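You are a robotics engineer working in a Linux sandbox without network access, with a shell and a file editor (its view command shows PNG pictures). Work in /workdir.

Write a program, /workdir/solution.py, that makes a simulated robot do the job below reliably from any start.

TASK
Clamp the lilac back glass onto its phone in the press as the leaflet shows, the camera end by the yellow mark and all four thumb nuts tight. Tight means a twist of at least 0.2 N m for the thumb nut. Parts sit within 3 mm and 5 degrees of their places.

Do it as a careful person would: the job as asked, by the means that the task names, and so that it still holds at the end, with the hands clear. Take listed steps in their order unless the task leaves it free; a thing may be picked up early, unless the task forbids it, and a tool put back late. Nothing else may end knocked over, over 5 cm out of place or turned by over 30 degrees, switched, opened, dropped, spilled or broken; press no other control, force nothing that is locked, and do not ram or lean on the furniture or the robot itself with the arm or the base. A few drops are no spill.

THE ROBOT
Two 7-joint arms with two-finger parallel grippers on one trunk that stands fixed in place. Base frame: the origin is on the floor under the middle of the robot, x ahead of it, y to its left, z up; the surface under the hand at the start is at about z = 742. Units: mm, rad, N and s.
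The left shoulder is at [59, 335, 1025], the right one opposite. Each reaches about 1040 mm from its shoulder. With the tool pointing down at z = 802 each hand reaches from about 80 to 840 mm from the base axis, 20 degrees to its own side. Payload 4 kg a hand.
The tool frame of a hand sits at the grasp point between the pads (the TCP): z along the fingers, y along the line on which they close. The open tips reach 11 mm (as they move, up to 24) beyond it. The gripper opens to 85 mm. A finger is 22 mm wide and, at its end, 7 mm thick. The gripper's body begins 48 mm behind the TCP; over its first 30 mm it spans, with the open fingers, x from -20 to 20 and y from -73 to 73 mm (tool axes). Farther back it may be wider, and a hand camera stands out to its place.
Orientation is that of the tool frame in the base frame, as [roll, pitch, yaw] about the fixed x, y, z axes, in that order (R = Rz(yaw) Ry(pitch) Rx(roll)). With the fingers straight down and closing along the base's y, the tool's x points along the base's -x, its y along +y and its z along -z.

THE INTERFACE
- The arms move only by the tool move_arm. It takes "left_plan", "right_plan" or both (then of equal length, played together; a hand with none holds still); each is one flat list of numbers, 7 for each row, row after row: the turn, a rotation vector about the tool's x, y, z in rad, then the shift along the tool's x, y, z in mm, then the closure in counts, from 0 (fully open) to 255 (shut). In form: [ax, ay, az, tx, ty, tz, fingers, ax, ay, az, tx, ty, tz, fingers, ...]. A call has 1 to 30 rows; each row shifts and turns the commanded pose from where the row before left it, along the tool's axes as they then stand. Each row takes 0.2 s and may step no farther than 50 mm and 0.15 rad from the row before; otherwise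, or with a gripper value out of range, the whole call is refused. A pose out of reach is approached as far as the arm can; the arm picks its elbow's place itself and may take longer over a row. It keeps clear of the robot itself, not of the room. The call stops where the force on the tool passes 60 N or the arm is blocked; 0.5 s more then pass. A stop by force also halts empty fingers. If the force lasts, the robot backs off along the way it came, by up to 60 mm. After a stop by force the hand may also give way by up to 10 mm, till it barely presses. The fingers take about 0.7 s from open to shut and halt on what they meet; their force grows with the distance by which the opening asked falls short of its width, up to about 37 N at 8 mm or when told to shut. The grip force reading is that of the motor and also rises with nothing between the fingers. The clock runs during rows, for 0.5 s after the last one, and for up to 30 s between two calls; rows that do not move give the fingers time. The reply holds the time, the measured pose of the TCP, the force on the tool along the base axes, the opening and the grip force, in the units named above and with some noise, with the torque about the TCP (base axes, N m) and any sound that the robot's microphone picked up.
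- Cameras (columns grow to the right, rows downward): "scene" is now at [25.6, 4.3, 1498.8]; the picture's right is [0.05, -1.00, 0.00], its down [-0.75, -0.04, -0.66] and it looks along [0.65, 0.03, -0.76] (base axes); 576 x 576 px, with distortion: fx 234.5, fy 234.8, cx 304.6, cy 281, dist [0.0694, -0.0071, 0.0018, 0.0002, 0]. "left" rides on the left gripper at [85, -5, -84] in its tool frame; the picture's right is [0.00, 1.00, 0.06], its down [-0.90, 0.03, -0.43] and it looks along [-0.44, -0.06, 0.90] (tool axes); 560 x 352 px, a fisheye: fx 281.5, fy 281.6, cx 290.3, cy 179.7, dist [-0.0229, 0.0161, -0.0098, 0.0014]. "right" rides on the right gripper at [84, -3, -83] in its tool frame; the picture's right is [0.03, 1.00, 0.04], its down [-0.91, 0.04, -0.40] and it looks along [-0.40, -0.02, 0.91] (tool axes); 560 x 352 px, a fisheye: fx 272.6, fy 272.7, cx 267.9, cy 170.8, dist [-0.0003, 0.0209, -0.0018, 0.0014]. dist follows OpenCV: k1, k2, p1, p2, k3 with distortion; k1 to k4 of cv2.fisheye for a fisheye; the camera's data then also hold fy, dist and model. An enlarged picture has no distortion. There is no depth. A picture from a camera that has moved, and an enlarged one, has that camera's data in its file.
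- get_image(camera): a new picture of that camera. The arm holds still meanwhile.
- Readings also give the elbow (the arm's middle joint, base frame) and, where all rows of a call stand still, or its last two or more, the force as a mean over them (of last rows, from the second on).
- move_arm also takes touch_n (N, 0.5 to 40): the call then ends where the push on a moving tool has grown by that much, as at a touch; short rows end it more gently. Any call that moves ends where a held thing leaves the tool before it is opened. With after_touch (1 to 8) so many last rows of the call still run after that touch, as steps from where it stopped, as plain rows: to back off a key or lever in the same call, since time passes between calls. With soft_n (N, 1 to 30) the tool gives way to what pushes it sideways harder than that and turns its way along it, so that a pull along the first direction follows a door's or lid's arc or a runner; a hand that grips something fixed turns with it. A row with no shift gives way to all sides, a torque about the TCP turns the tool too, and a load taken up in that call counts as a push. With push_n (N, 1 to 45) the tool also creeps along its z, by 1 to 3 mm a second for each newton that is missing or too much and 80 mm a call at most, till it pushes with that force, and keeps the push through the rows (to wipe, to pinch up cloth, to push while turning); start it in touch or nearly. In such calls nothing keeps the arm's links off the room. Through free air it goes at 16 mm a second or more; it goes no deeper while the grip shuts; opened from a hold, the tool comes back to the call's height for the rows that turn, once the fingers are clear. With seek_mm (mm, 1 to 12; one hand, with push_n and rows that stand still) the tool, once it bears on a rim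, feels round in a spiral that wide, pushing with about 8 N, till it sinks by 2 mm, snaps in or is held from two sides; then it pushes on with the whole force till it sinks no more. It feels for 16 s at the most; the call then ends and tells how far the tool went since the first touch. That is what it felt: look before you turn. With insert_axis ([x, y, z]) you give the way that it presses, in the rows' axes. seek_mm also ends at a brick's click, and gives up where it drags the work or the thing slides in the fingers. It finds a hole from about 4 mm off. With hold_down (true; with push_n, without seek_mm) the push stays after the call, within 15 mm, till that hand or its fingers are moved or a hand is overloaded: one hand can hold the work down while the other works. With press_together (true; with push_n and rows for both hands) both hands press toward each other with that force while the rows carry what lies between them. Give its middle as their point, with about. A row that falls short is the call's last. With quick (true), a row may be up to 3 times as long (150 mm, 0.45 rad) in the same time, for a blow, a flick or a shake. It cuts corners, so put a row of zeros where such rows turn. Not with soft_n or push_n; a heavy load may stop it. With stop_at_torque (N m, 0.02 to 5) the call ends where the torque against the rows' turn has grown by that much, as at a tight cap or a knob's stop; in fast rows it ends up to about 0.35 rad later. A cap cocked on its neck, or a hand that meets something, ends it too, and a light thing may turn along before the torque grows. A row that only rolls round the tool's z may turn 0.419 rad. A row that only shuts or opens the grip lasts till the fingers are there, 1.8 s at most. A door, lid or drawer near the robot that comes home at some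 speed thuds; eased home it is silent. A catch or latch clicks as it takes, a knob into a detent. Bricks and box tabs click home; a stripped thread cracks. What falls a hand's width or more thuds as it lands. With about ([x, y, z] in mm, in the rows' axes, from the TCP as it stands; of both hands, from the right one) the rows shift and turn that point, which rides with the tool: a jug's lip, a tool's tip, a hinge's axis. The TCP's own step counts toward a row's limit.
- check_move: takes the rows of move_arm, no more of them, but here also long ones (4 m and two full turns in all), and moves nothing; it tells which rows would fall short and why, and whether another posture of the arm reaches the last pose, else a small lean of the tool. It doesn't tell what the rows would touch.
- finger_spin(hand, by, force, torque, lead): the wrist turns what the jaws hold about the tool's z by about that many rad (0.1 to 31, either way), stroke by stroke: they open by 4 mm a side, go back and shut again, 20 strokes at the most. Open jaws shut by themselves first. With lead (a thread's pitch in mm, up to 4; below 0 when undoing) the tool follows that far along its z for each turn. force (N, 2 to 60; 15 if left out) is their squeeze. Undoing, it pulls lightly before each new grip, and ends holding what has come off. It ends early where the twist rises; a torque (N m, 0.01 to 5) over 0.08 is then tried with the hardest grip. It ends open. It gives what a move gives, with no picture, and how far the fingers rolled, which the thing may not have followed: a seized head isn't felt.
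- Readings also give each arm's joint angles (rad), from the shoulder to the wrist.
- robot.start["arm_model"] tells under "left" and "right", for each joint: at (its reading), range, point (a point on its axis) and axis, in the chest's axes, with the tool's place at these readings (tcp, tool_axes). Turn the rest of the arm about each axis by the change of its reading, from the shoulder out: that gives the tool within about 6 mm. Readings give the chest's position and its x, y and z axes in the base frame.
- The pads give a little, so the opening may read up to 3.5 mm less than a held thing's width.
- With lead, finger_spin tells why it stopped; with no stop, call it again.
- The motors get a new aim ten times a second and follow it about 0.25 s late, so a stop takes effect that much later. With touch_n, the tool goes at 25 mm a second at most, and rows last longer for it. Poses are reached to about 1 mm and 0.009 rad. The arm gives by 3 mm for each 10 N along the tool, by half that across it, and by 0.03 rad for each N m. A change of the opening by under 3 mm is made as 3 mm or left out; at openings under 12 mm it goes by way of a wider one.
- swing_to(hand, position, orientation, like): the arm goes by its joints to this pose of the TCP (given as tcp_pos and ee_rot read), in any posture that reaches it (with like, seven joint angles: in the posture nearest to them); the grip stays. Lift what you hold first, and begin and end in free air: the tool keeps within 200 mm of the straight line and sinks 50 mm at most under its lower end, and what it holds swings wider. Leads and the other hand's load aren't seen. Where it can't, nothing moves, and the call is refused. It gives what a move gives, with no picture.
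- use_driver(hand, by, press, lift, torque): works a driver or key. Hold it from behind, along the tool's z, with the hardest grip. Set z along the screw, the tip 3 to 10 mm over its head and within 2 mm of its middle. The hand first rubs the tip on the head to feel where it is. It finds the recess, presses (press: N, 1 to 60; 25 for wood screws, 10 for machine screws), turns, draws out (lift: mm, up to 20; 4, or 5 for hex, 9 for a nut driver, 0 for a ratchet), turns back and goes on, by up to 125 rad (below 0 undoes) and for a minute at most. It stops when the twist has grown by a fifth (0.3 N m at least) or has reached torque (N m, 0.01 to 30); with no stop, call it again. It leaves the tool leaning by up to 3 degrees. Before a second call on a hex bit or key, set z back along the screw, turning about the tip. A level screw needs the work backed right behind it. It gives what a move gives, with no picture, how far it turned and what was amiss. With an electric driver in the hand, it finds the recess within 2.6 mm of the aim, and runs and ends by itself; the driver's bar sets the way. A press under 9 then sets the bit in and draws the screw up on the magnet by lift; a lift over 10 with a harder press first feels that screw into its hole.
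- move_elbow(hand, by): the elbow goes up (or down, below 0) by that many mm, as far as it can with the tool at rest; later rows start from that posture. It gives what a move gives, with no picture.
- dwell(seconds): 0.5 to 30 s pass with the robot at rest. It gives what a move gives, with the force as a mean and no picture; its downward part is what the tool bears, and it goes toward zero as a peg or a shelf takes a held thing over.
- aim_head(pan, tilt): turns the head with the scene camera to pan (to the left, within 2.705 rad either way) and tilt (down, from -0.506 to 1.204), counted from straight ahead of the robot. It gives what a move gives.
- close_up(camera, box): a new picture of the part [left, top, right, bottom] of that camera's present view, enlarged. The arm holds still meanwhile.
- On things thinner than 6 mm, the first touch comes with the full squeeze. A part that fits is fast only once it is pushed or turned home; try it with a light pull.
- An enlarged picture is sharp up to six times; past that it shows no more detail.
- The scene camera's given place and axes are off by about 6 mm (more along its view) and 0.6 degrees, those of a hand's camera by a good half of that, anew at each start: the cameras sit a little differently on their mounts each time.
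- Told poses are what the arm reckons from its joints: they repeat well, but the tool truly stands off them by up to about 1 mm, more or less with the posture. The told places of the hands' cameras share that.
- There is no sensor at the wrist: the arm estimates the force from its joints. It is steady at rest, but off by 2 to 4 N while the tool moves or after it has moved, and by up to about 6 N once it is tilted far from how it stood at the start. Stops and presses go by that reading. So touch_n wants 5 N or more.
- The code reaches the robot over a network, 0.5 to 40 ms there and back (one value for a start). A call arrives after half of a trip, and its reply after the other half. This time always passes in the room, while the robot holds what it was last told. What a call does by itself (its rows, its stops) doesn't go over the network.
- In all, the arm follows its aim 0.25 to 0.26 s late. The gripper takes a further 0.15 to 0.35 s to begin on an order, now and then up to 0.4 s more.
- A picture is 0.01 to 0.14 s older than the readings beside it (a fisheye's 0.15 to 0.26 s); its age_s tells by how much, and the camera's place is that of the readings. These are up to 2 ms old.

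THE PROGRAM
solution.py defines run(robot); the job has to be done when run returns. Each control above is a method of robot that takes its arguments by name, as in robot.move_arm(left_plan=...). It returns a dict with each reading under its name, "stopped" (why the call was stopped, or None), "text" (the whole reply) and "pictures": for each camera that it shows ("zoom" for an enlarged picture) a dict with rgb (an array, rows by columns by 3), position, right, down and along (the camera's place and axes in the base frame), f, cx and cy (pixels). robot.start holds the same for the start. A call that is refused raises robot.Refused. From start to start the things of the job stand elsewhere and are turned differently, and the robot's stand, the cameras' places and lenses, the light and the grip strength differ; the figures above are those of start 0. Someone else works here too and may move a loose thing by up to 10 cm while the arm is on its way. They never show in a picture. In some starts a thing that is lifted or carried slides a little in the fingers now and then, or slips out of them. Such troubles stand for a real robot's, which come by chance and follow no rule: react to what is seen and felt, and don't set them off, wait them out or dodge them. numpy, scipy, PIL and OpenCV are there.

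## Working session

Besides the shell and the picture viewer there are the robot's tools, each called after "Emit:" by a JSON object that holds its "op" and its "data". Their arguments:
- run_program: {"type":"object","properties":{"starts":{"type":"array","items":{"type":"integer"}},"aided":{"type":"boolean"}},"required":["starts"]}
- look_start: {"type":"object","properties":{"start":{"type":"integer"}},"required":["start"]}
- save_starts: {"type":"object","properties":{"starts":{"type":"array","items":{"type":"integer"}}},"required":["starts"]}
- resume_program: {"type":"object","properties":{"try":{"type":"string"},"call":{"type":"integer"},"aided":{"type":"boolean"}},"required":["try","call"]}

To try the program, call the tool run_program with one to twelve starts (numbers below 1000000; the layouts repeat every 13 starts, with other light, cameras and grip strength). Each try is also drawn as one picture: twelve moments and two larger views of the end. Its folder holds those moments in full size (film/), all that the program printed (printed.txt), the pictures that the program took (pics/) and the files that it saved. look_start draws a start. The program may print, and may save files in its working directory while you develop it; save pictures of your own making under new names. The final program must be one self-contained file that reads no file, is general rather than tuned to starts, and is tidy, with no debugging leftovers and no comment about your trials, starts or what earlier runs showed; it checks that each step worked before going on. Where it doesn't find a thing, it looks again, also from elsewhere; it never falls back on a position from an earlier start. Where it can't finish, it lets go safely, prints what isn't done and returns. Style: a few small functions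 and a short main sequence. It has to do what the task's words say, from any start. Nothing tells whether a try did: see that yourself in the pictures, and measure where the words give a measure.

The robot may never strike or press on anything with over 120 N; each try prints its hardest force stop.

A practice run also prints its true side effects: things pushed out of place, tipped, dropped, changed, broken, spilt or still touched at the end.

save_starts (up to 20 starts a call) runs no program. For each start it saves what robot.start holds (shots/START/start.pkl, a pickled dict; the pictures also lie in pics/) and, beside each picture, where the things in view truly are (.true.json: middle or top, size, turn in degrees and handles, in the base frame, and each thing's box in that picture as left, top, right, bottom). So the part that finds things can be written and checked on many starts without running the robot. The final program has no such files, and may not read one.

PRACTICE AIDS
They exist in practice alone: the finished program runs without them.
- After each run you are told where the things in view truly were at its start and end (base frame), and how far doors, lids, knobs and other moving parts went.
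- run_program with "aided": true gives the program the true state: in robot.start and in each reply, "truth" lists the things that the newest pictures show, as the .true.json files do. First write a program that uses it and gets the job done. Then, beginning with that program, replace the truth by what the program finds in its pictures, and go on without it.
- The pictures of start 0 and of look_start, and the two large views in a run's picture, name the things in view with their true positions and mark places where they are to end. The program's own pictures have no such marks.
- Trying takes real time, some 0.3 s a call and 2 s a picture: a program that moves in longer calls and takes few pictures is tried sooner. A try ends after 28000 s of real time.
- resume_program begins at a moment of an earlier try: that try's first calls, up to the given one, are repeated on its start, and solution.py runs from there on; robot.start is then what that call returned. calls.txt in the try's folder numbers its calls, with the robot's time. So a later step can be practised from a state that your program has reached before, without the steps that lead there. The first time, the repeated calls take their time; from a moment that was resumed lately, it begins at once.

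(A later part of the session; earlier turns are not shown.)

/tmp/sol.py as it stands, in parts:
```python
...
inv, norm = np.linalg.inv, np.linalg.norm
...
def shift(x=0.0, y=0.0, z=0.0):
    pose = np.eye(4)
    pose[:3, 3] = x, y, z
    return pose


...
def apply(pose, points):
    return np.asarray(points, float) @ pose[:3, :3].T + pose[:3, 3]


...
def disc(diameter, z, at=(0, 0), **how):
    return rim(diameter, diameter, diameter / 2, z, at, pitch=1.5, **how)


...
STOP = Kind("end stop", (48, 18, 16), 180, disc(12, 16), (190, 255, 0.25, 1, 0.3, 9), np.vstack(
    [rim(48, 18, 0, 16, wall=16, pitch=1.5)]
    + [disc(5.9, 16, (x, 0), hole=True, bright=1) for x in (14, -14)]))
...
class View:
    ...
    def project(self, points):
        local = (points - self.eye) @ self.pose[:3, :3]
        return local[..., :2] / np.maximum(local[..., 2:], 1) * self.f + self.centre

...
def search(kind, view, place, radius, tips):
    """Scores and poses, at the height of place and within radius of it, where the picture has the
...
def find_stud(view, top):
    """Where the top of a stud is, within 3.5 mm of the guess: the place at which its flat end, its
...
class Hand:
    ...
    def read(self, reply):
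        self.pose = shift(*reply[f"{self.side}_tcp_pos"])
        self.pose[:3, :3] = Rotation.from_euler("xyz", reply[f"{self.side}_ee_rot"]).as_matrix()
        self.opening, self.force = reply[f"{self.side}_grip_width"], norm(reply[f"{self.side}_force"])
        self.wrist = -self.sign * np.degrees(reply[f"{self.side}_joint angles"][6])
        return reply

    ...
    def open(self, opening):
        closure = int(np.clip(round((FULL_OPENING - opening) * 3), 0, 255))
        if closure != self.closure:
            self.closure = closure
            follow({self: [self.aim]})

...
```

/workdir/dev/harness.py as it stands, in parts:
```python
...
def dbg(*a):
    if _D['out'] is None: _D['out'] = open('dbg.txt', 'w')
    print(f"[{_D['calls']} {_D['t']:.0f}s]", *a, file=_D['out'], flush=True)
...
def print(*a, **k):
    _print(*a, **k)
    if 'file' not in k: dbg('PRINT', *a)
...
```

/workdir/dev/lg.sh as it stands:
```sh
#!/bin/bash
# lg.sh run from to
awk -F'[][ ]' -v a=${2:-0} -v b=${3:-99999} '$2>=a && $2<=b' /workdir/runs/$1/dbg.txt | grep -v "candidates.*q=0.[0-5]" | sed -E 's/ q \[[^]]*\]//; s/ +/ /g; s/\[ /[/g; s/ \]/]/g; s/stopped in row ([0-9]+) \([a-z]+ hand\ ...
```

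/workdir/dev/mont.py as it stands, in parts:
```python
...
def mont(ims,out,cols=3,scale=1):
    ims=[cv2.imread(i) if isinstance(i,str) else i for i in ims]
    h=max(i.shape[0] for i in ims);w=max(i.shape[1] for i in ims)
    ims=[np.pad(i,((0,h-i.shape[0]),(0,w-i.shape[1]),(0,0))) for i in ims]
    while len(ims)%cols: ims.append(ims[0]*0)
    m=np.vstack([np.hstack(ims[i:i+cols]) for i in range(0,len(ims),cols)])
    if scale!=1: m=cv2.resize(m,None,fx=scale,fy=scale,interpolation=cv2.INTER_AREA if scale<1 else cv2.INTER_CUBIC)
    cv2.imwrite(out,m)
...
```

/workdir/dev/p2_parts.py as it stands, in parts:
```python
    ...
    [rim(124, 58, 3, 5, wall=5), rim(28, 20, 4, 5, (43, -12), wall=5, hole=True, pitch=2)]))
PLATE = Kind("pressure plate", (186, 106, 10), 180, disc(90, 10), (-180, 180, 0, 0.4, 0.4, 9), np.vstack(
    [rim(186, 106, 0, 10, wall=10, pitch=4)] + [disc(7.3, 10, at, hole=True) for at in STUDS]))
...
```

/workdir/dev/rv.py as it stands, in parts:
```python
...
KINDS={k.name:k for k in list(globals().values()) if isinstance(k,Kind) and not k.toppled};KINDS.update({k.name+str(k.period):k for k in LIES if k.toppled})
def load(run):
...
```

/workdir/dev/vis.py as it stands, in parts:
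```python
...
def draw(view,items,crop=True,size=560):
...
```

```bash
cd /workdir/dev; for s in 0 1 19 22 23 24 28 29; do grep -h "out of reach" ../runs/030_start$s/dbg.txt | sed -E "s/ +/ /g; s/^\[([0-9]+) [0-9]+s\] . move (.) (\[[^]]*\]) (\[[^]]*\]).*as the arm can: /$s \1 \2 \3 \4 /" | cut -c1-260 | head -6; done; ./lg.sh 030_start24 365 374 170 | head -14
```

```text
24 334 r [622.2 137.6 805.2] [179.7 -0.4 30.5] row 12 (row 12: joint 4 at its end (1 is at the shoulder); short by 9.0 mm and 0.017 rad)
24 338 r [576.9 189.6 805.4] [180. -0.6 40.7] row 12 (row 12: joint 4 at its end (1 is at the shoulder); short by 34.0 mm and 0.017 rad)
28 265 r [627.2 130.6 805.7] [-179.9 -0.2 30.1] row 11 (row 11: joint 4 at its end (1 is at the shoulder); short by 25.0 mm and 0.017 rad)
[365 629s] fit#97 candidates thumb nut [616.7 53.5 752.3 1.5 21.6 179.8] q=0.82 d [6.1 1.4 -4.3 1.6 -13.4 -0.2] true [615.0,53.0] 745.0 -71.0 24
[365 629s] fit#97 candidates thumb nut [614.2 51.7 747.1 -11.4 -3.5 48.9] q=0.74 d [13.2 -4.2 -5.7 -14.3 -38.4 5.] true [615.0,53.0] 745.0 -71.0 24
[365 629s] fit#97 candidates thumb nut [616.5 53.5 750.9 -20.3 2.1 96.1] q=0.82 d [10. -4.9 -3.3 -24.5 -32.7 7.3] true [615.0,53.0] 745.0 -71.0 24
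[365 629s] fit#97 candidates thumb nut [616.7 53.1 750.3 -13.8 17.5 137.4] q=0.84 d [7.6 -2.4 -5.7 -15.3 -17.5 2.4] true [615.0,53.0] 745.0 -71.0 24
[365 629s] fit#97 candidates thumb nut [612.8 51.3 747.3 -7.7 -3.1 0.2] q=0.60 d [1.2 -4.4 -12. -7.7 -3.1 0.2] true [615.0,53.0] 745.0 -71.0 24
[365 629s] fit#97 candidates thumb nut [611.5 51.3 749.2 -8.4 -0.5 2.7] q=0.72 d [12.6 -4.3 -3.5 -10.3 -35.4 3.3] true [615.0,53.0] 745.0 -71.0 24
[365 629s] fit#97 candidates thumb nut [616.6 53.7 752.2 14.4 15.5 -137.7] q=0.81 d [7.9 3.9 -3.1 16.1 -19.4 -2.8] true [615.0,53.0] 745.0 -71.0 24
[365 629s] fit#97 candidates thumb nut [612.1 51.1 742.9 -2.1 -1.9 -44.3] q=0.64 d [18.5 -2.3 -7.2 -2.6 -36.9 0.9] true [615.0,53.0] 745.0 -71.0 24
[366 631s] r [581.6 51.5 847.8] [166.9 -20.7 32.1] w 34.9 0.2 F [1.5,0.3,-0.3] Tz 0.07 
[367 632s] r [599.1 53.5 793.9] [166.6 -18.3 34.2] w 34.9 0.1 F [1.2,0.3,-0.5] Tz 0.04 
[368 633s] r [605.9 54.1 777.8] [166.8 -18.3 34.2] w 35.3 0.1 F [-1.1,-0.4,4.9] Tz 0.33 t9
[369 634s] r [606.2 55. 777.7] [166.9 -18.2 34.2] w 26.3 20.4 F [1.2,0.9,2.6] Tz 0.22 
[370 636s] r [597.7 54. 799.5] [166.7 -18. 34.2] w 26.3 20.6 F [1.7,0.8,-0.9] Tz 0.04 
[370 636s] >> lower_in
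```

```bash
cd /workdir/dev; ./lg.sh 030_start24 326 364 175 | grep -v candidates | head -50
```

```text
[326 544s] r [655.3 -167.9 848.8] [179.8 0. 15.1] w 85.3 0.0 F [1.1,-0.1,-0.5] Tz 0.18 
[328 546s] r [655.3 -167.9 848.8] [179.8 0. 15.1] w 34.9 0.1 F [1.0,-0.1,-0.4] Tz 0.18 
[329 548s] r [654.8 -168.7 796.3] [179.8 0. 15.1] w 35.3 0.1 F [2.7,-0.1,-0.6] Tz 0.01 
[330 549s] r [654.9 -168.6 797.6] [179.8 0. 15.1] w 35.3 0.0 F [2.3,0.1,-1.2] Tz -0.04 
[331 551s] r [655.3 -168.8 778.] [179.8 0. 15.1] w 34.9 0.0 F [1.6,-0.1,-0.6] Tz -0.1 t9
[332 552s] r [655.5 -168.7 779.] [179.8 0. 15.1] w 25.9 18.3 F [1.1,0.0,1.1] Tz -0.08 
[333 553s] r [655.9 -169.1 804.8] [179.8 -0.1 15.1] w 25.9 17.9 F [2.1,1.1,0.1] Tz 0.15 
[333 553s] >> lower_in
[334 557s] r [622.2 137.6 805.2] [179.7 -0.4 30.5] w 25.9 17.9 F [1.6,0.7,0.8] Tz 0.18 right hand out of reach,approached as far as the arm can: row 12 (row 12: joint 4 at its
[335 560s] r [458.5 125.4 844.8] [180. -0.1 48.8] w 25.6 21.6 F [1.0,0.8,0.4] Tz 0.0 
[336 561s] r [458.5 126.2 844.5] [180. -0.1 48.8] w 25.6 21.0 F [0.9,1.0,0.5] Tz -0.09 
[337 561s] fit#91 measure_grip thumb nut [456.1 126.4 816.8 0.5 0.5 33.8] q=0.22 d [-1.4 1.6 -0. 0.2 0.6 0.] true [469.0,137.0] 809.0 -53.0 45
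[337 561s] fit#91 measure_grip thumb nut [455.3 125.8 819.1 -0. 2. 33.8] q=0.18 d [-2.4 1.6 2.2 -0.3 2.1 -0.] true [469.0,137.0] 809.0 -53.0 45
[337 561s] PRINT fitting the thumb nut: it has slid in the fingers
[337 561s] >> set_down
[338 565s] r [576.9 189.6 805.4] [180. -0.6 40.7] w 25.6 21.5 F [0.1,1.2,-1.1] Tz -0.16 right hand out of reach,approached as far as the arm can: row 12 (row 12: joint 4 at it
[339 567s] r [600.4 40. 793.8] [179.8 -0.3 34.8] w 25.6 21.5 F [0.9,-0.2,-1.5] Tz 0.09 
[340 568s] r [600.4 40.1 792.7] [179.8 -0.3 34.8] w 25.6 21.5 F [0.8,-0.2,-1.6] Tz 0.14 
[341 569s] r [600.5 40.1 792.8] [179.8 -0.3 34.8] w 25.6 21.5 F [0.8,-0.2,-1.6] Tz 0.14 
[342 571s] r [600.9 40.8 779.] [179.8 -0.5 34.8] w 25.6 21.8 F [-1.1,-1.5,4.2] Tz 0.14 t8
[343 572s] r [600.8 40.8 778.9] [179.8 -0.3 34.8] w 34.9 0.2 F [0.5,-0.1,-1.5] Tz 0.16 
[344 574s] r [600.7 40.4 844.9] [179.8 -0.4 34.8] w 34.9 0.1 F [2.0,1.5,-1.0] Tz -0.07 
[345 575s] r [600.1 40.4 864.5] [179.8 -0.4 34.8] w 34.9 0.1 F [0.5,0.0,-1.7] Tz -0.13 
[345 575s] >> find_press
[346 578s] r [479.3 -400. 988.] [-179.8 -0.3 15.1] w 34.9 0.0 F [1.4,-0.6,0.2] Tz 0.08 
[347 581s] l [501.9 26.6 1069.6] [-179.9 0. -32.6] w 65.9 0.0 F [-1.4,1.6,0.2] Tz -0.04 
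[348 582s] l [502. 26.5 1068.6] [-179.9 0. -32.6] w 65.9 0.2 F [-1.4,2.3,0.0] Tz -0.02 
[349 583s] l [501.8 26. 1068.4] [179.8 -0.1 -32.6] w 85.3 0.1 F [-2.1,2.4,-0.9] Tz -0.05 
[351 586s] l [427.7 126.6 892.6] [179.8 -0.3 -29.7] w 85.3 0.1 F [-0.1,1.0,-1.4] Tz 0.1 
[352 586s] fit#93 seen_in_place thumb nut [427.1 126.8 807.5 0. -0.3 92.6] q=0.15 d [0.2 1.3 -0.1 0. -0.3 -0.] true [615.0,53.0] 745.0 -71.0 24
[353 588s] l [468.7 94.1 1055.3] [180. -0.4 -28.] w 85.3 0.0 F [-1.9,0.9,-1.2] Tz -0.08 
[354 589s] l [469.8 93.9 1054.7] [179.7 0.1 -27.5] w 85.3 0.0 F [-2.4,1.6,-0.9] Tz -0.02 
[355 589s] >> hunt thumb nut
[356 593s] l [448.7 111.6 958.] [179.7 0. -27.5] w 85.3 0.1 F [-1.4,1.4,-1.1] Tz 0.17 
[357 593s] HUNTED 22s thumb nut [618.8 -216.6 751. 0. 0. 0.] thumb nut [710.3 -82.5 750.9 0. 0. 0.] thumb nut [627.6 -63.3 751.5 0. 0. 0.] thumb nut [611.6 52.9 751.5 0. 0. 0.
[357 593s] HTRUE ([615.0,53.0],745.0,-71.0,24) ([711.0,-83.0],751.0,-113.0,0) ([620.0,-219.0],751.0,-73.0,0) ([629.0,-64.0],751.0,-42.0,0)
[357 593s] >> confirm thumb nut [611.6 52.9 751.5 0. 0. 0.]
[358 617s] l [612. 52.1 848.4] [-180. -0.1 -29.6] w 85.3 0.1 F [-1.2,1.0,-0.7] Tz -0.14 
[359 618s] l [611.9 53.4 848.3] [180. -0.1 -30.1] w 85.3 0.0 F [-0.1,1.7,-0.6] Tz -0.07 
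[360 618s] >> confirm thumb nut [621.4 50.7 759.3 0.6 24.3 179.9]
[361 622s] l [481.4 400.7 988.] [-179.9 0. -15.1] w 85.3 0.1 F [-0.5,0.7,-1.3] Tz 0.19 
[362 626s] r [581.5 51.7 846.8] [166.9 -20.7 32.1] w 34.9 0.0 F [1.5,0.2,-0.4] Tz -0.01 
[363 627s] r [581.6 51.5 847.9] [166.9 -20.7 32.1] w 34.9 0.1 F [1.5,0.3,-0.3] Tz 0.07 
[364 629s] r [581.6 51.5 847.8] [166.9 -20.7 32.1] w 85.3 0.1 F [1.5,0.3,-0.3] Tz 0.08 
```

```bash
cd /workdir/dev; cat > ev2.sh <<'EOF'
#!/bin/bash
./lg.sh $1 $2 $3 400 | grep -E "PRINT|>>|measure_grip|HUNTED|HTRUE|STOP[0-9]|reach" | grep -v "find_press\|lower_in\|>> hunt" | sed -E 's/ d \[[^]]*\]//; s/ [0-9]+s\]/]/; s/\.0([],) ])/\1/g; s/ F \[.*Tz [-0-9.]+//; s/; the commanded.*//' | awk '{k=$1 $2 $3} k!=p{print} {p=k}' | cut -c1-${4:-150}
EOF
chmod +x ev2.sh; ./ev2.sh 030_start24 371 500 | head -50
```

```text
[372] fit#98 measure_grip thumb nut [414.2 109.9 819.4 -0.1 -1.3 -158.5] q=0.99 true [415,109] 818 -50 2
[376] fit#101 measure_grip thumb nut [428.2 127.1 811.3 -0.5 0.2 -158.6] q=0.99 true [429,126] 811 -50 0
[379] r [429.3 128.2 834.6] [179.1 -1. 51.5] w 25.6 19.5 {'push_n': 8,'seek_mm': 3,'insert_axis': [-0.023003260575676598,-0.018645096173701723,0.99956
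[380] fit#102 measure_grip thumb nut [428.4 127.2 807.5 -0.6 0.2 -158.5] q=0.97 true [429,127] 807 -57 0
[385] >> attempt running the nut down
[393] >> attempt fitting the thumb nut thumb nut
[393] >> confirm thumb nut [618.8 -216.6 751. 0. 0. 0.]
[405] fit#106 measure_grip thumb nut [501. -41.2 817.6 0.4 -0.3 18.5] q=0.98 true [502,-42] 818 -54 0
[409] fit#109 measure_grip thumb nut [521.1 -28.7 811.8 -0. -0.2 18.5] q=0.99 true [522,-29] 812 -54 0
[412] r [521.4 -27.8 830.3] [178.8 0.4 31.4] w 26.6 19.3 {'push_n': 8,'seek_mm': 3,'insert_axis': [0.005841761805030953,-0.006365549691571123,0.999962
[413] fit#110 measure_grip thumb nut [524.7 -26.1 806. -1.8 0.8 16.6] q=0.29 true [521,-29] 807 -51 0
[413] PRINT fitting the thumb nut: it has slid in the fingers
[413] >> set_down
[433] HUNTED 22s thumb nut [709.6 -82.8 751.8 0. 0. 0.] thumb nut [580.7 39.8 753.1 -0.7 8.4 -134.8] thumb nut [627.1 -64.9 757.5 -11.1 -3.4 0.3]
[433] HTRUE ([429,127],803,-64,0) ([711,-83],751,-113,0) ([580,38],749,-45,0) ([629,-64],751,-42,0)
[433] >> confirm thumb nut [580.7 39.8 753.1 -0.7 8.4 -134.8]
[444] fit#116 measure_grip thumb nut [502.8 -17. 817.3 0.4 -0.6 -143.3] q=0.97 true [503,-17] 816 -53 1
[448] fit#119 measure_grip thumb nut [520. -30. 811.9 0.2 0.1 -143.3] q=0.95 true [521,-30] 812 -53 0
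[452] fit#120 measure_grip thumb nut [522.8 -32.6 802. 2.3 -0.7 -147.5] q=0.36 true [520,-30] 807 -52 0
[452] PRINT fitting the thumb nut: it has slid in the fingers
[452] >> set_down
[471] HUNTED 22s thumb nut [710.3 -83.5 751.9 0. 0. 0.] thumb nut [578.9 43.3 751.7 -2.3 9.5 -134.5] thumb nut [627.4 -65.6 755.7 -11.5 -3.3 0.3]
[471] HTRUE ([429,126],803,-64,0) ([711,-83],751,-113,0) ([578,42],749,-29,0) ([629,-64],751,-42,0)
[471] >> confirm thumb nut [578.9 43.3 751.7 -2.3 9.5 -134.5]
[481] fit#126 measure_grip thumb nut [503.6 -15.5 818.7 -0.2 -0.5 -143.2] q=0.97 true [504,-15] 818 -39 1
[485] fit#129 measure_grip thumb nut [521.7 -28.8 811.9 -0. 0. -143.2] q=0.95 true [522,-29] 811 -39 0
[488] l [519.6 -28.6 833.7] [-178.4 -1.9 -38.6] w 25.6 20.2 {'push_n': 8,'seek_mm': 3,'insert_axis': [-0.007033467860526141,0.024243045814250293,0.999
[489] fit#130 measure_grip thumb nut [521.3 -29.3 807.9 0.3 0.2 -143.7] q=0.96 true [521,-29] 807 -38 0
[492] >> attempt running the nut down
```

```bash
cd /workdir/dev; ./lg.sh 030_start24 408 413 420 | grep -v fit | sed -E "s/'insert_axis.*\]\}//"; python3 rv.py 030_start24 3 0.7 0 109 110 120; grep -h "seek_mm" ../runs/030_start{22,29}/dbg.txt | sed -E "s/ +/ /g; s/.*move (.) \[[^]]*\] (\[[^]]*\]).*\]\}/\1 \2/" | cut -c1-200
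```

```text
[408 799s] r [520.9 -29. 838.1] [179.6 0.1 33.3] w 26.6 21.1 F [1.4,1.8,-0.8] Tz 0.1 
[410 800s] r [520.9 -29. 838.2] [179.6 0.1 33.3] w 26.6 21.0 F [1.4,1.8,-0.8] Tz 0.1 
[411 801s] r [520.2 -29. 834.] [179.7 0.1 33.3] w 26.6 21.5 F [-0.1,0.8,3.9] Tz 0.05 t13
[412 817s] r [521.4 -27.8 830.3] [178.8 0.4 31.4] w 26.6 19.3 F [1.6,0.4,0.3] Tz 0.07 {'push_n': 8,'seek_mm': 3, the right tool went since the first touch: [1.2,1.0,-3.6] STOP3 it sank and bears again,or is held from two sides; the commanded pose is now the measured one
[413 817s] >> set_down
r [177. -15.2 -12.5] the right tool went since the first touch: [-0.5, -3.5, -26.7] stopped in row 3 (right hand): it sank and bears again, or is held from two sides; the commanded pose is now the mea
r [179.5 -0.5 47.2] the right tool went since the first touch: [-0.3, -0.3, -0.3] stopped in row 3 (right hand): it sank and bears again, or is held from two sides; the commanded pose is now the measu
r [-179.9 -0.4 31.3] the right tool went since the first touch: [-0.3, -0.2, -0.3] stopped in row 3 (right hand): it sank and bears again, or is held from two sides; the commanded pose is now the meas
r [179.3 -1.3 42.2] the right tool went since the first touch: [-0.1, -0.2, -0.5] stopped in row 3 (right hand): it sank and bears again, or is held from two sides; the commanded pose is now the measu
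r [179.8 -0.3 36.6] the right tool went since the first touch: [-0.2, -0.3, -0.4] stopped in row 3 (right hand): it sank and bears again, or is held from two sides; the commanded pose is now the measu
l [179.4 -0.9 -22.5] the left tool went since the first touch: [-0.8, 1.7, -3.8] stopped in row 3 (left hand): it sank and bears again, or is held from two sides; the commanded pose is now the measure
l [-179.4 -1. -23.1] the left tool went since the first touch: [-0.3, 0.1, -0.3] stopped in row 3 (left hand): it sank and bears again, or is held from two sides; the commanded pose is now the measure
r [179.9 0.7 35.4] the right tool went since the first touch: [0.9, 0.6, -1.0]
r [-179.7 -2.1 44.1] the right tool went since the first touch: [-0.3, -0.3, -0.3] stopped in row 3 (right hand): it sank and bears again, or is held from two sides; the commanded pose is now the meas
r [-179.7 -1. 41.9] the right tool went since the first touch: [-0.3, -0.3, -0.3] stopped in row 3 (right hand): it sank and bears again, or is held from two sides; the commanded pose is now the measu
```

View /workdir/view/m.png

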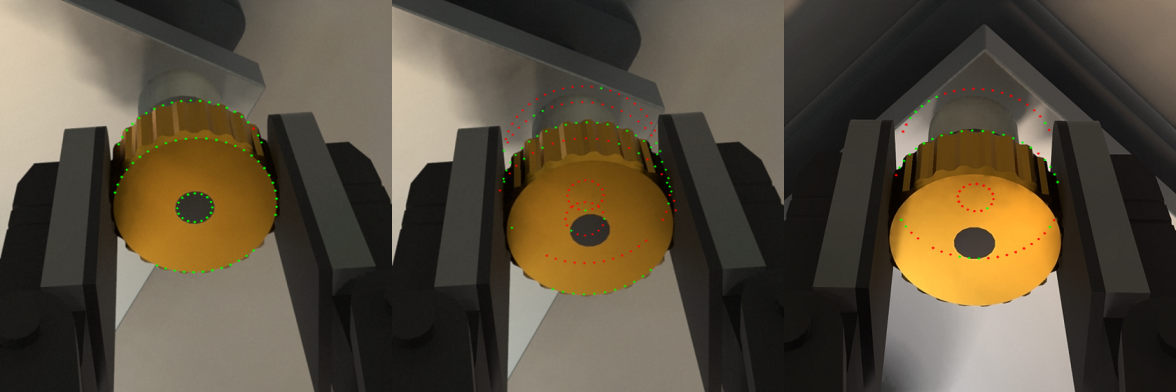

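```bash
cd /workdir/dev; cat > seeks.py <<'EOF'
import re,sys,numpy as np
for r in sys.argv[1:]:
    L=open(f'/workdir/runs/{r}/dbg.txt').read().split('\n');out=[]
    for i,l in enumerate(L):
        if 'seek_mm' in l:
            w=re.search(r'first touch: \[(.*?)\]',l);w=[float(x) for x in w.group(1).split(',')] if w else [0,0,0]
            m=next(x for x in L[i:] if 'measure_grip' in x);k=m.split('measure_grip ')[1].split(' [')[0].split()[-1]
            d=[float(x) for x in re.search(r' d \[(.*?)\]',m).group(1).split()];q=re.search(r'q=(\S+)',m).group(1)
            f=re.search(r'F \[.*?, .*?, (.*?)\]',L[i-1]).group(1)
            out.append(f"{k[0] if k=='nut' else k+'@'+l.split()[0][1:]} F{f} {w[2]}"+(f"(d{d[2]} q{q})" if w[2]<-.9 else ''))
    print(r[4:],'; '.join(out))
EOF
python3 seeks.py 030_start{0,1,19,22,23,24,28,29} 025_start{20,21,25}
```

```text
start0 n F3.7 -0.2; n F4.2 -0.9; n F4.5 -0.1; n F4.7 -0.8
start1 n F1.9 -0.2; n F7.0 -0.7; n F1.7 -0.8; n F0.4 -0.4
start19 plate@315 F-1.9 -25.1(d-0.9 q0.84); n F2.9 -0.2; n F2.4 -0.3; n F3.3 -0.2; n F3.1 -0.4
start22 plate@236 F-0.7 -26.7(d0.4 q0.48); n F5.2 -0.3; n F3.5 -0.3; n F4.0 -0.5; n F2.0 -0.4
start23 plate@305 F-0.5 -25.5(d0.6 q0.92); n F4.2 -0.4; n F3.8 -0.5; n F2.7 -2.0(d1.0 q0.96); n F6.1 -2.9(d2.1 q0.95)
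start24 plate@234 F-4.0 -26.5(d0.6 q0.86); n F2.4 -1.4(d1.0 q0.97); n F3.9 -3.6(d2.1 q0.29); n F1.9 -6.0(d0.4 q0.36); n F0.7 -0.7; n F0.7 -1.5(d1.3 q0.96); n F0.7 -5.1(d1.3 q0.30)
start28 n F1.2 -0.4; n F3.2 -1.0(d1.0 q0.95); n F1.5 -0.8; n F3.6 -1.3(d1.2 q0.97)
start29 spacer@296 F10.1 -3.8(d0.4 q0.86); n F2.5 -0.3; n F3.7 -1.0(d0.9 q0.88); n F3.3 -0.3; n F3.5 -0.3
start20 plate@258 F-4.7 -1.1(d0.1 q0.81); spacer@327 F7.9 -4.7(d0.4 q0.94); n F4.0 -0.4; n F3.3 -1.7(d1.2 q0.91); n F1.2 -0.5; n F3.4 -1.3(d1.3 q0.95)
start21 plate@246 F0.7 -1.1(d1.5 q0.60); n F3.7 -0.5; n F4.4 -1.6(d1.3 q0.97); n F5.5 -0.3; n F3.8 -0.7
start25 n F2.8 -0.3; n F3.9 -0.6; n F1.9 -0.3; n F2.7 -0.5
```

```bash
cd /workdir/dev; ./lg.sh 030_start22 227 241 330 | sed -E "s/'insert_axis.*\]\}//; s/; the commanded.*//; s/pressure //" | cut -c1-210; ./lg.sh 030_start24 232 236 330 | grep -v fit| sed -E "s/'insert_axis.*\]\}//; s/; the commanded.*//" | cut -c1-210
```

```text
[227 433s] r [470.4 48. 850.2] [-179.9 -16. -12.3] w 31.9 25.2 F [0.3,1.0,-4.9] Tz 0.01 
[228 433s] fit#55 measure_grip plate [477. 46.7 802. -0.4 -0.6 77.9] q=0.82 d [0.1 -0.5 -0.2 -0.4 -0.7 0.1] true [477.0,46.0] 802.0 -102.0 0
[228 433s] fit#55 measure_grip plate [477. 46.7 802. -0.4 -0.6 77.9] q=0.82 d [0.1 -0.5 -0.2 -0.4 -0.7 0.1] true [477.0,46.0] 802.0 -102.0 0
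[229 433s] fit#56 track_press press base [498.6 42.9 733.6 0. 0. 77.9] q=0.81 d [1.2 -0.4 0. 0. 0. 0.3] true [498.0,42.0] 733.0 -102.0 0
[230 433s] stud#57 [522.2 -40.6 793.9] d [-0.7 3.5 0.]
[231 433s] stud#58 [556.2 112.3 793.9] d [-0.2 -0.1 0.]
[232 434s] r [492.2 47.1 845.6] [179.5 -15.6 -12.6] w 31.9 25.1 F [-0.5,1.3,-4.7] Tz -0.01 
[233 434s] fit#59 measure_grip plate [498.3 45.5 797.5 -0.2 0.2 77.4] q=0.84 d [0.1 0. 0.2 -0.2 0.2 -0.] true [498.0,45.0] 797.0 -102.0 1
[233 434s] fit#59 measure_grip plate [498.3 45.5 797.5 -0.2 0.2 77.4] q=0.84 d [0.1 0. 0.2 -0.2 0.2 -0.] true [498.0,45.0] 797.0 -102.0 1
[234 436s] r [492.2 47. 845.6] [179.5 -15.6 -12.6] w 31.9 25.1 F [-0.4,1.3,-4.7] Tz -0.01 
[235 438s] r [492.6 47. 841.7] [179.8 -15.8 -12.7] w 31.9 25.4 F [-0.1,1.5,-0.7] Tz -0.07 t13 STOP10 touch
[236 444s] r [492. 43.8 814.9] [177. -15.2 -12.5] w 31.6 24.6 F [-1.0,2.5,-1.9] Tz -0.03 {'push_n': 8,'seek_mm': 3, the right tool went since the first touch: [-0.5,-3.5,-26.7] STOP3 it sank and bears again,or 
[237 444s] fit#60 measure_grip plate [497.6 40.1 767.2 0.7 1.4 77.5] q=0.48 d [0. -0.3 0.4 0.4 -1.2 0.6] true [498.0,41.0] 768.0 -102.0 0
[237 444s] fit#60 measure_grip plate [498.1 42.1 767.6 -0.1 0. 77.5] q=0.93 d [2. -0.3 0.9 -0.3 -2.5 0.6] true [498.0,41.0] 768.0 -102.0 0
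[238 445s] r [492.1 43.8 815.1] [177. -15.2 -12.5] w 38.0 0.0 F [-0.9,1.2,1.4] Tz -0.06 
[239 447s] r [498.6 45.2 853.5] [179.9 -0.2 -12.4] w 38.0 0.1 F [0.4,0.0,1.2] Tz 0.02 
[240 447s] fit#61 seen_in_place plate [497.9 43.7 768.5 -1.6 1.1 78.4] q=0.62 d [-1.3 -0. -0.1 -1.6 1.1 1.] true [498.0,41.0] 768.0 -102.0 0
[240 447s] CHECKPOINT fitting the plate
[240 447s] >> attempt fitting the spacer spacer
[240 447s] >> confirm spacer [746.9 -197.6 735.3 0. 0. 0.]
[241 450s] r [747.9 -198. 832.8] [179.9 0. 15.] w 38.0 0.0 F [-1.4,-0.3,1.2] Tz 0.02 
[232 424s] r [487.9 60.7 860.6] [179.2 -23.2 -11.3] w 32.0 21.7 F [2.1,-1.0,-5.7] Tz 0.22 
[233 427s] r [487.4 60.4 857.6] [179.4 -23.2 -11.6] w 32.0 22.0 F [1.1,-0.8,-4.0] Tz 0.18 t13 STOP9 touch
[234 432s] r [487.6 58.9 831.1] [179.1 -24.7 -11.2] w 32.0 22.1 F [2.7,-0.6,-3.1] Tz 0.28 {'push_n': 8,'seek_mm': 3, the right tool went since the first touch: [-0.2,-1.4,-26.5] STOP3 it sank and bears again,or
[236 434s] r [487.6 59. 831.3] [179.2 -24.7 -11.2] w 37.1 0.0 F [2.5,-0.7,-0.8] Tz 0.21 
```

```bash
cd /workdir/dev; cat > studs.py <<'EOF'
import sys; runs=sys.argv[1:]; sys.argv=['x']; __name__='x'
exec(open('/workdir/dev/rv.py').read())
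rows=[];ims=[]
for r in runs:
    views,fits=load(r);log=pickle.load(open(f'/workdir/runs/{r}/log.pkl','rb'))
    for k,n,d in log:
        if k!='stud': continue
        v=views[n];kind=[f for f in fits if f['n']<n and f['by']=='measure_grip'][-1]['kind'];p=find_stud(v,d['top'])
        rows.append((r[9:],n,kind,norm(p-d['top'])))
        if norm(p-d['top'])>2:
            im=v.rgb[...,::-1].astype(np.uint8).copy()
            for q,c in((d['top'],(255,0,0)),(p,(0,0,255))):
                for u in v.project(apply(shift(*q),disc(4.1,0)[:,:3])): cv2.circle(im,tuple(u.round().astype(int)),1,c,-1)
            c=v.project(d['top']).astype(int);c=np.clip(c,110,np.array(im.shape[1::-1])-110);ims.append(im[c[1]-110:c[1]+110,c[0]-110:c[0]+110]);print(rows[-1][:3],(p-d['top']).round(1),end='; ')
print()
for k in set(r[2] for r in rows): print(k,np.percentile([r[3] for r in rows if r[2]==k],[50,80,90,100]).round(1))
if ims: mont(ims,'/workdir/view/m.png',6,1)
EOF
python3 studs.py 030_start{0,1,19,22,23,24,28,29} 025_start{20,21,25}
```

```text
('0', 58, 'pressure plate') [-0.7  3.5  0. ]; ('1', 67, 'pressure plate') [-1.2  3.3  0. ]; ('19', 72, 'pressure plate') [-2.1  3.3  0. ]; ('22', 57, 'pressure plate') [-0.7  3.5  0. ]; ('23', 71, 'pressure plate') [-1.5  2.6  0. ]; ('24', 57, 'pressure plate') [-1.8  3.5  0. ]; ('24', 136, 'thumb nut') [0.8 2.3 0. ]; ('29', 58, 'pressure plate') [-0.1  3.4  0. ]; ('20', 59, 'pressure plate') [-0.3  3.3  0. ]; ('21', 59, 'pressure plate') [-1.5  3.5  0. ]; ('21', 81, 'spacer') [0.3 2.1 0. ]; ('21', 100, 'thumb nut') [0.4 2.4 0. ]; ('21', 116, 'thumb nut') [0.4 2.  0. ]; 
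spacer [1.2 1.5 1.6 2.1]
thumb nut [1.1 1.4 1.6 2.4]
pressure plate [0.5 3.6 3.8 3.9]
```

View /workdir/view/m.png

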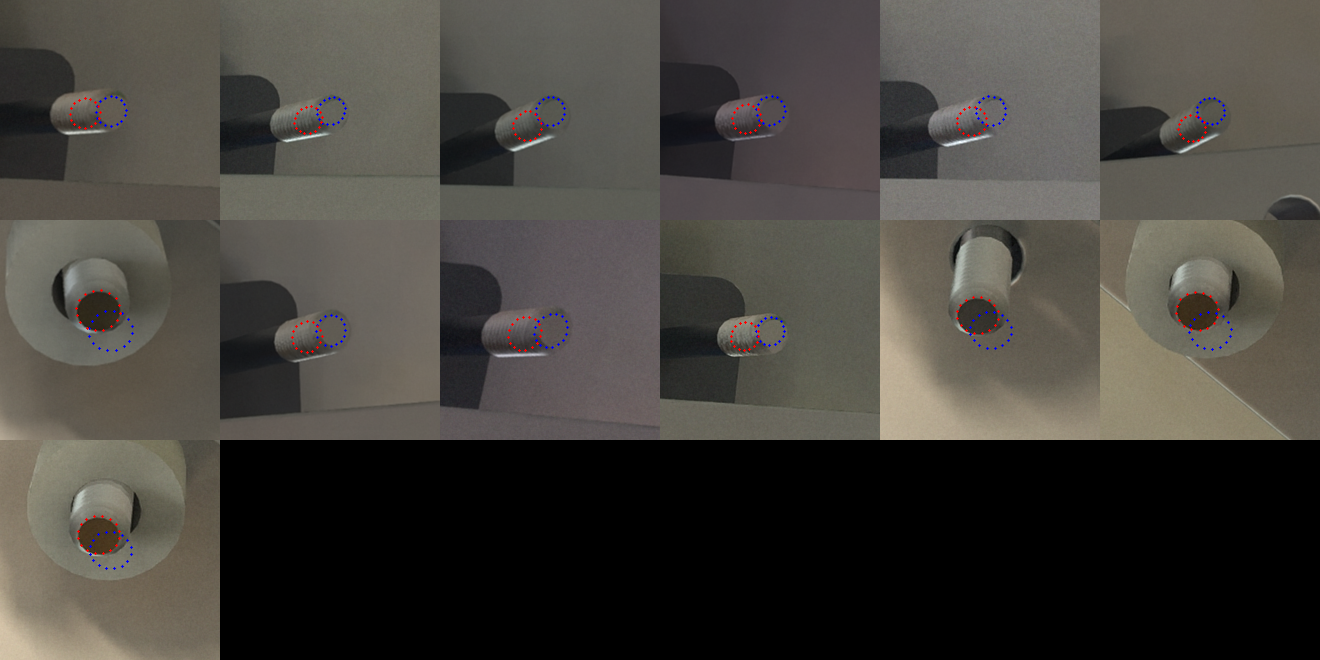

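```bash
cd /workdir/dev; for s in 0 23 29; do for n in $(grep "PRINT.*isn't between" ../runs/030_start$s/dbg.txt | sed 's/^\[//; s/ .*//'); do echo "== $s $n"; ./lg.sh 030_start$s $((n-5)) $n 150 | awk '/candidates/{c++; if(c>1) next} {print}' | grep -v ">>" | sed -n '1,2p;$!{h;d}' | head -3;  ./lg.sh 030_start$s $((n-1)) $n 150 | head -2; ./lg.sh 030_start$s $n $((n+25)) 200 | grep -m1 "HTRUE\|confirm"; done; done
```

```text
== 0 401
[396 791s] l [644.2 -66.9 850.8] [177.1 -6.3 -30.] w 85.3 0.1 F [0.7,-1.0,-0.5] Tz 0.08 
[397 791s] fit#103 candidates thumb nut [656. -77.9 758.7 0. 0. 0.] q=0.62 d [0.1 -0.3 -0. 0. 0. 0.] true [650.0,-76.0] 744.0 -123.0 0
[400 796s] l [655.6 -77.7 786.4] [179.9 0.2 -30.3] w 35.4 0.1 F [-1.5,-1.5,-1.0] Tz -0.17 t9
[401 797s] l [655.8 -77.8 785.5] [179.9 0.2 -30.3] w 17.3 0.0 F [-1.8,-1.4,-1.0] Tz -0.09 
[413 816s] HTRUE ([604.0,-123.0],744.0,-88.0,0) ([450.0,133.0],797.0,-81.0,0) ([555.0,-114.0],742.0,-84.0,0) ([650.0,-76.0],744.0,-123.0,0)
== 23 271
[266 516s] fit#63 candidates pressure plate [853.4 -138.5 741.9 0. 0. 95.7] q=0.98 d [-0.5 -0.6 -0.1 0. 0. -0.7] true [853.0,-139.0] 742.0 -85.0 0
[267 517s] r [821.2 -140.5 855.6] [-179.9 -20. 5.3] w 43.2 0.1 F [-1.0,-1.3,-0.7] Tz 0.14 
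[270 522s] r [844.8 -139.2 789.7] [-179.9 -20. 5.3] w 43.2 0.0 F [-0.4,-0.4,1.8] Tz 0.09 t9
[271 524s] r [844.9 -139.2 790.8] [-179.9 -20. 5.3] w 20.4 0.1 F [-0.9,0.0,1.0] Tz -0.03 
[285 547s] >> confirm pressure plate [838. -56.8 742.1 0. 0. 97.1]
== 29 253
[248 447s] fit#62 candidates spacer [643.2 -64.1 745.1 0. 0. 0.] q=1.00 d [0.2 0.1 0. 0. 0. 0.] true [643.0,-64.0] 745.0 -90.0 0
[249 449s] l [643.5 -64.5 841.] [-179.9 0.2 -29.9] w 24.3 0.2 F [-0.3,0.8,0.2] Tz 0.08 
[252 452s] l [642.6 -64.2 771.7] [-179.9 0.2 -29.9] w 24.3 0.0 F [1.0,-1.3,2.5] Tz 0.22 t9
[253 454s] l [642.6 -64.2 771.7] [-179.9 0.2 -29.9] w 7.2 0.0 F [1.2,-1.1,2.3] Tz 0.22 
[268 476s] HTRUE ([667.0,-14.0],745.0,-90.0,0) ([720.0,-72.0],745.0,-101.0,0) ([752.0,216.0],745.0,-73.0,0) ([626.0,-126.0],745.0,-78.0,0)
```

```bash
cd /workdir/dev; cat > t8.py <<'EOF'
import pickle,sys,numpy as np,collections
S=collections.defaultdict(list)
for r in sys.argv[1:]:
    log=pickle.load(open(f'/workdir/runs/{r}/log.pkl','rb'));B={}
    for k,n,d in log:
        if k=='fit' and (d['by'] in('seen_in_place','measure_grip','track_press') or d['by']=='candidates' and d['spread'][2]==.1 and not d['kind'][-1].isdigit()):
            key=(n,d['by'],d['kind']);B[key]=max(B.get(key,0),d['q'])
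    for (n,by,kind),q in B.items(): S[by,kind].append((round(float(q),2),r[9:]+'#'+str(n)))
for k in sorted(S): v=sorted(S[k]);print(k[0][:9],k[1][-6:],len(v),'med',v[len(v)//2][0],*[f'{q}({w})' for q,w in v[:6] if q<.85])
EOF
python3 t8.py 030_start{0,1,19,22,23,24,28,29} 025_start{20,21,25}
```

```text
candidate  glass 14 med 0.98 0.68(21#42) 0.84(20#40)
candidate d stop 23 med 0.98 0.45(1#21)
candidate phone 11 med 0.9
candidate in pad 26 med 0.97 0.64(19#28)
candidate  plate 14 med 0.99
candidate spacer 46 med 1.0
candidate mb nut 49 med 0.96 0.38(24#96) 0.62(0#103) 0.78(25#118)
candidate ed pad 25 med 0.98 0.34(19#58) 0.75(19#52) 0.78(0#46) 0.82(20#48)
measure_g  glass 33 med 0.98
measure_g d stop 66 med 0.91 0.77(28#15) 0.79(24#21) 0.8(28#17) 0.82(22#15) 0.83(0#15) 0.83(24#15)
measure_g phone 33 med 0.94
measure_g in pad 33 med 0.99 0.81(21#32)
measure_g  plate 33 med 0.9 0.76(19#73) 0.78(25#59) 0.79(24#59) 0.81(20#62) 0.82(22#55) 0.82(25#64)
measure_g spacer 130 med 0.95 0.78(19#81) 0.8(0#74) 0.8(22#81) 0.82(19#95) 0.82(24#81) 0.82(28#80)
measure_g mb nut 139 med 0.96 0.22(24#91) 0.3(24#146) 0.36(24#120) 0.4(24#110) 0.73(21#109) 0.8(24#134)
measure_g ed pad 33 med 0.97
seen_in_p  glass 11 med 0.98 0.71(0#45)
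seen_in_p d stop 23 med 0.95 0.03(1#16)
seen_in_p phone 11 med 0.96
seen_in_p in pad 13 med 0.98 0.25(23#34) 0.35(23#30)
seen_in_p  plate 13 med 0.86 0.19(19#66) 0.19(23#65) 0.59(20#63) 0.62(22#61) 0.84(29#61)
seen_in_p spacer 46 med 0.88 0.35(23#98) 0.37(29#64) 0.82(23#114) 0.82(24#89) 0.83(22#89) 0.83(25#86)
seen_in_p mb nut 336 med 0.98 0.06(24#122) 0.07(24#112) 0.14(21#94) 0.15(24#93) 0.17(23#117) 0.2(0#100)
seen_in_p ed pad 12 med 0.98 0.46(19#56)
track_pre s base 77 med 0.88 0.63(20#58) 0.67(29#56) 0.7(0#56) 0.73(19#34) 0.73(19#70) 0.73(24#56)
track_pre  plate 90 med 0.83 0.18(28#65) 0.5(20#80) 0.54(29#117) 0.56(22#108) 0.63(0#64) 0.64(28#99)
```

```bash
cd /workdir/dev; cat > sv.py <<'EOF'
"""sv.py cols scale crop RUN#n ...: best fit in each view"""
import sys; A=sys.argv[1:]; sys.argv=['x']; __name__='x'
exec(open('/workdir/dev/rv.py').read())
ims=[];C={}
for a in A[3:]:
    r,n=a.split('#');n=int(n);r=r.replace('_','_start');views,fits=C.get(r) or C.setdefault(r,load(r))
    F=sorted([f for f in fits if f['n']==n],key=lambda f:-f['q'])[:1]
    if F: views[n].boxes=F[0]['boxes']
    ims.append(draw(views[n],[(KINDS[f['kind']],f['pose']) for f in F],int(A[2])))
mont(ims,'/workdir/view/m.png',int(A[0]),float(A[1]))
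EOF
python3 sv.py 4 0.6 0 030_0#45 025_21#42 030_29#117 030_19#28
```

```text
(no output)
```

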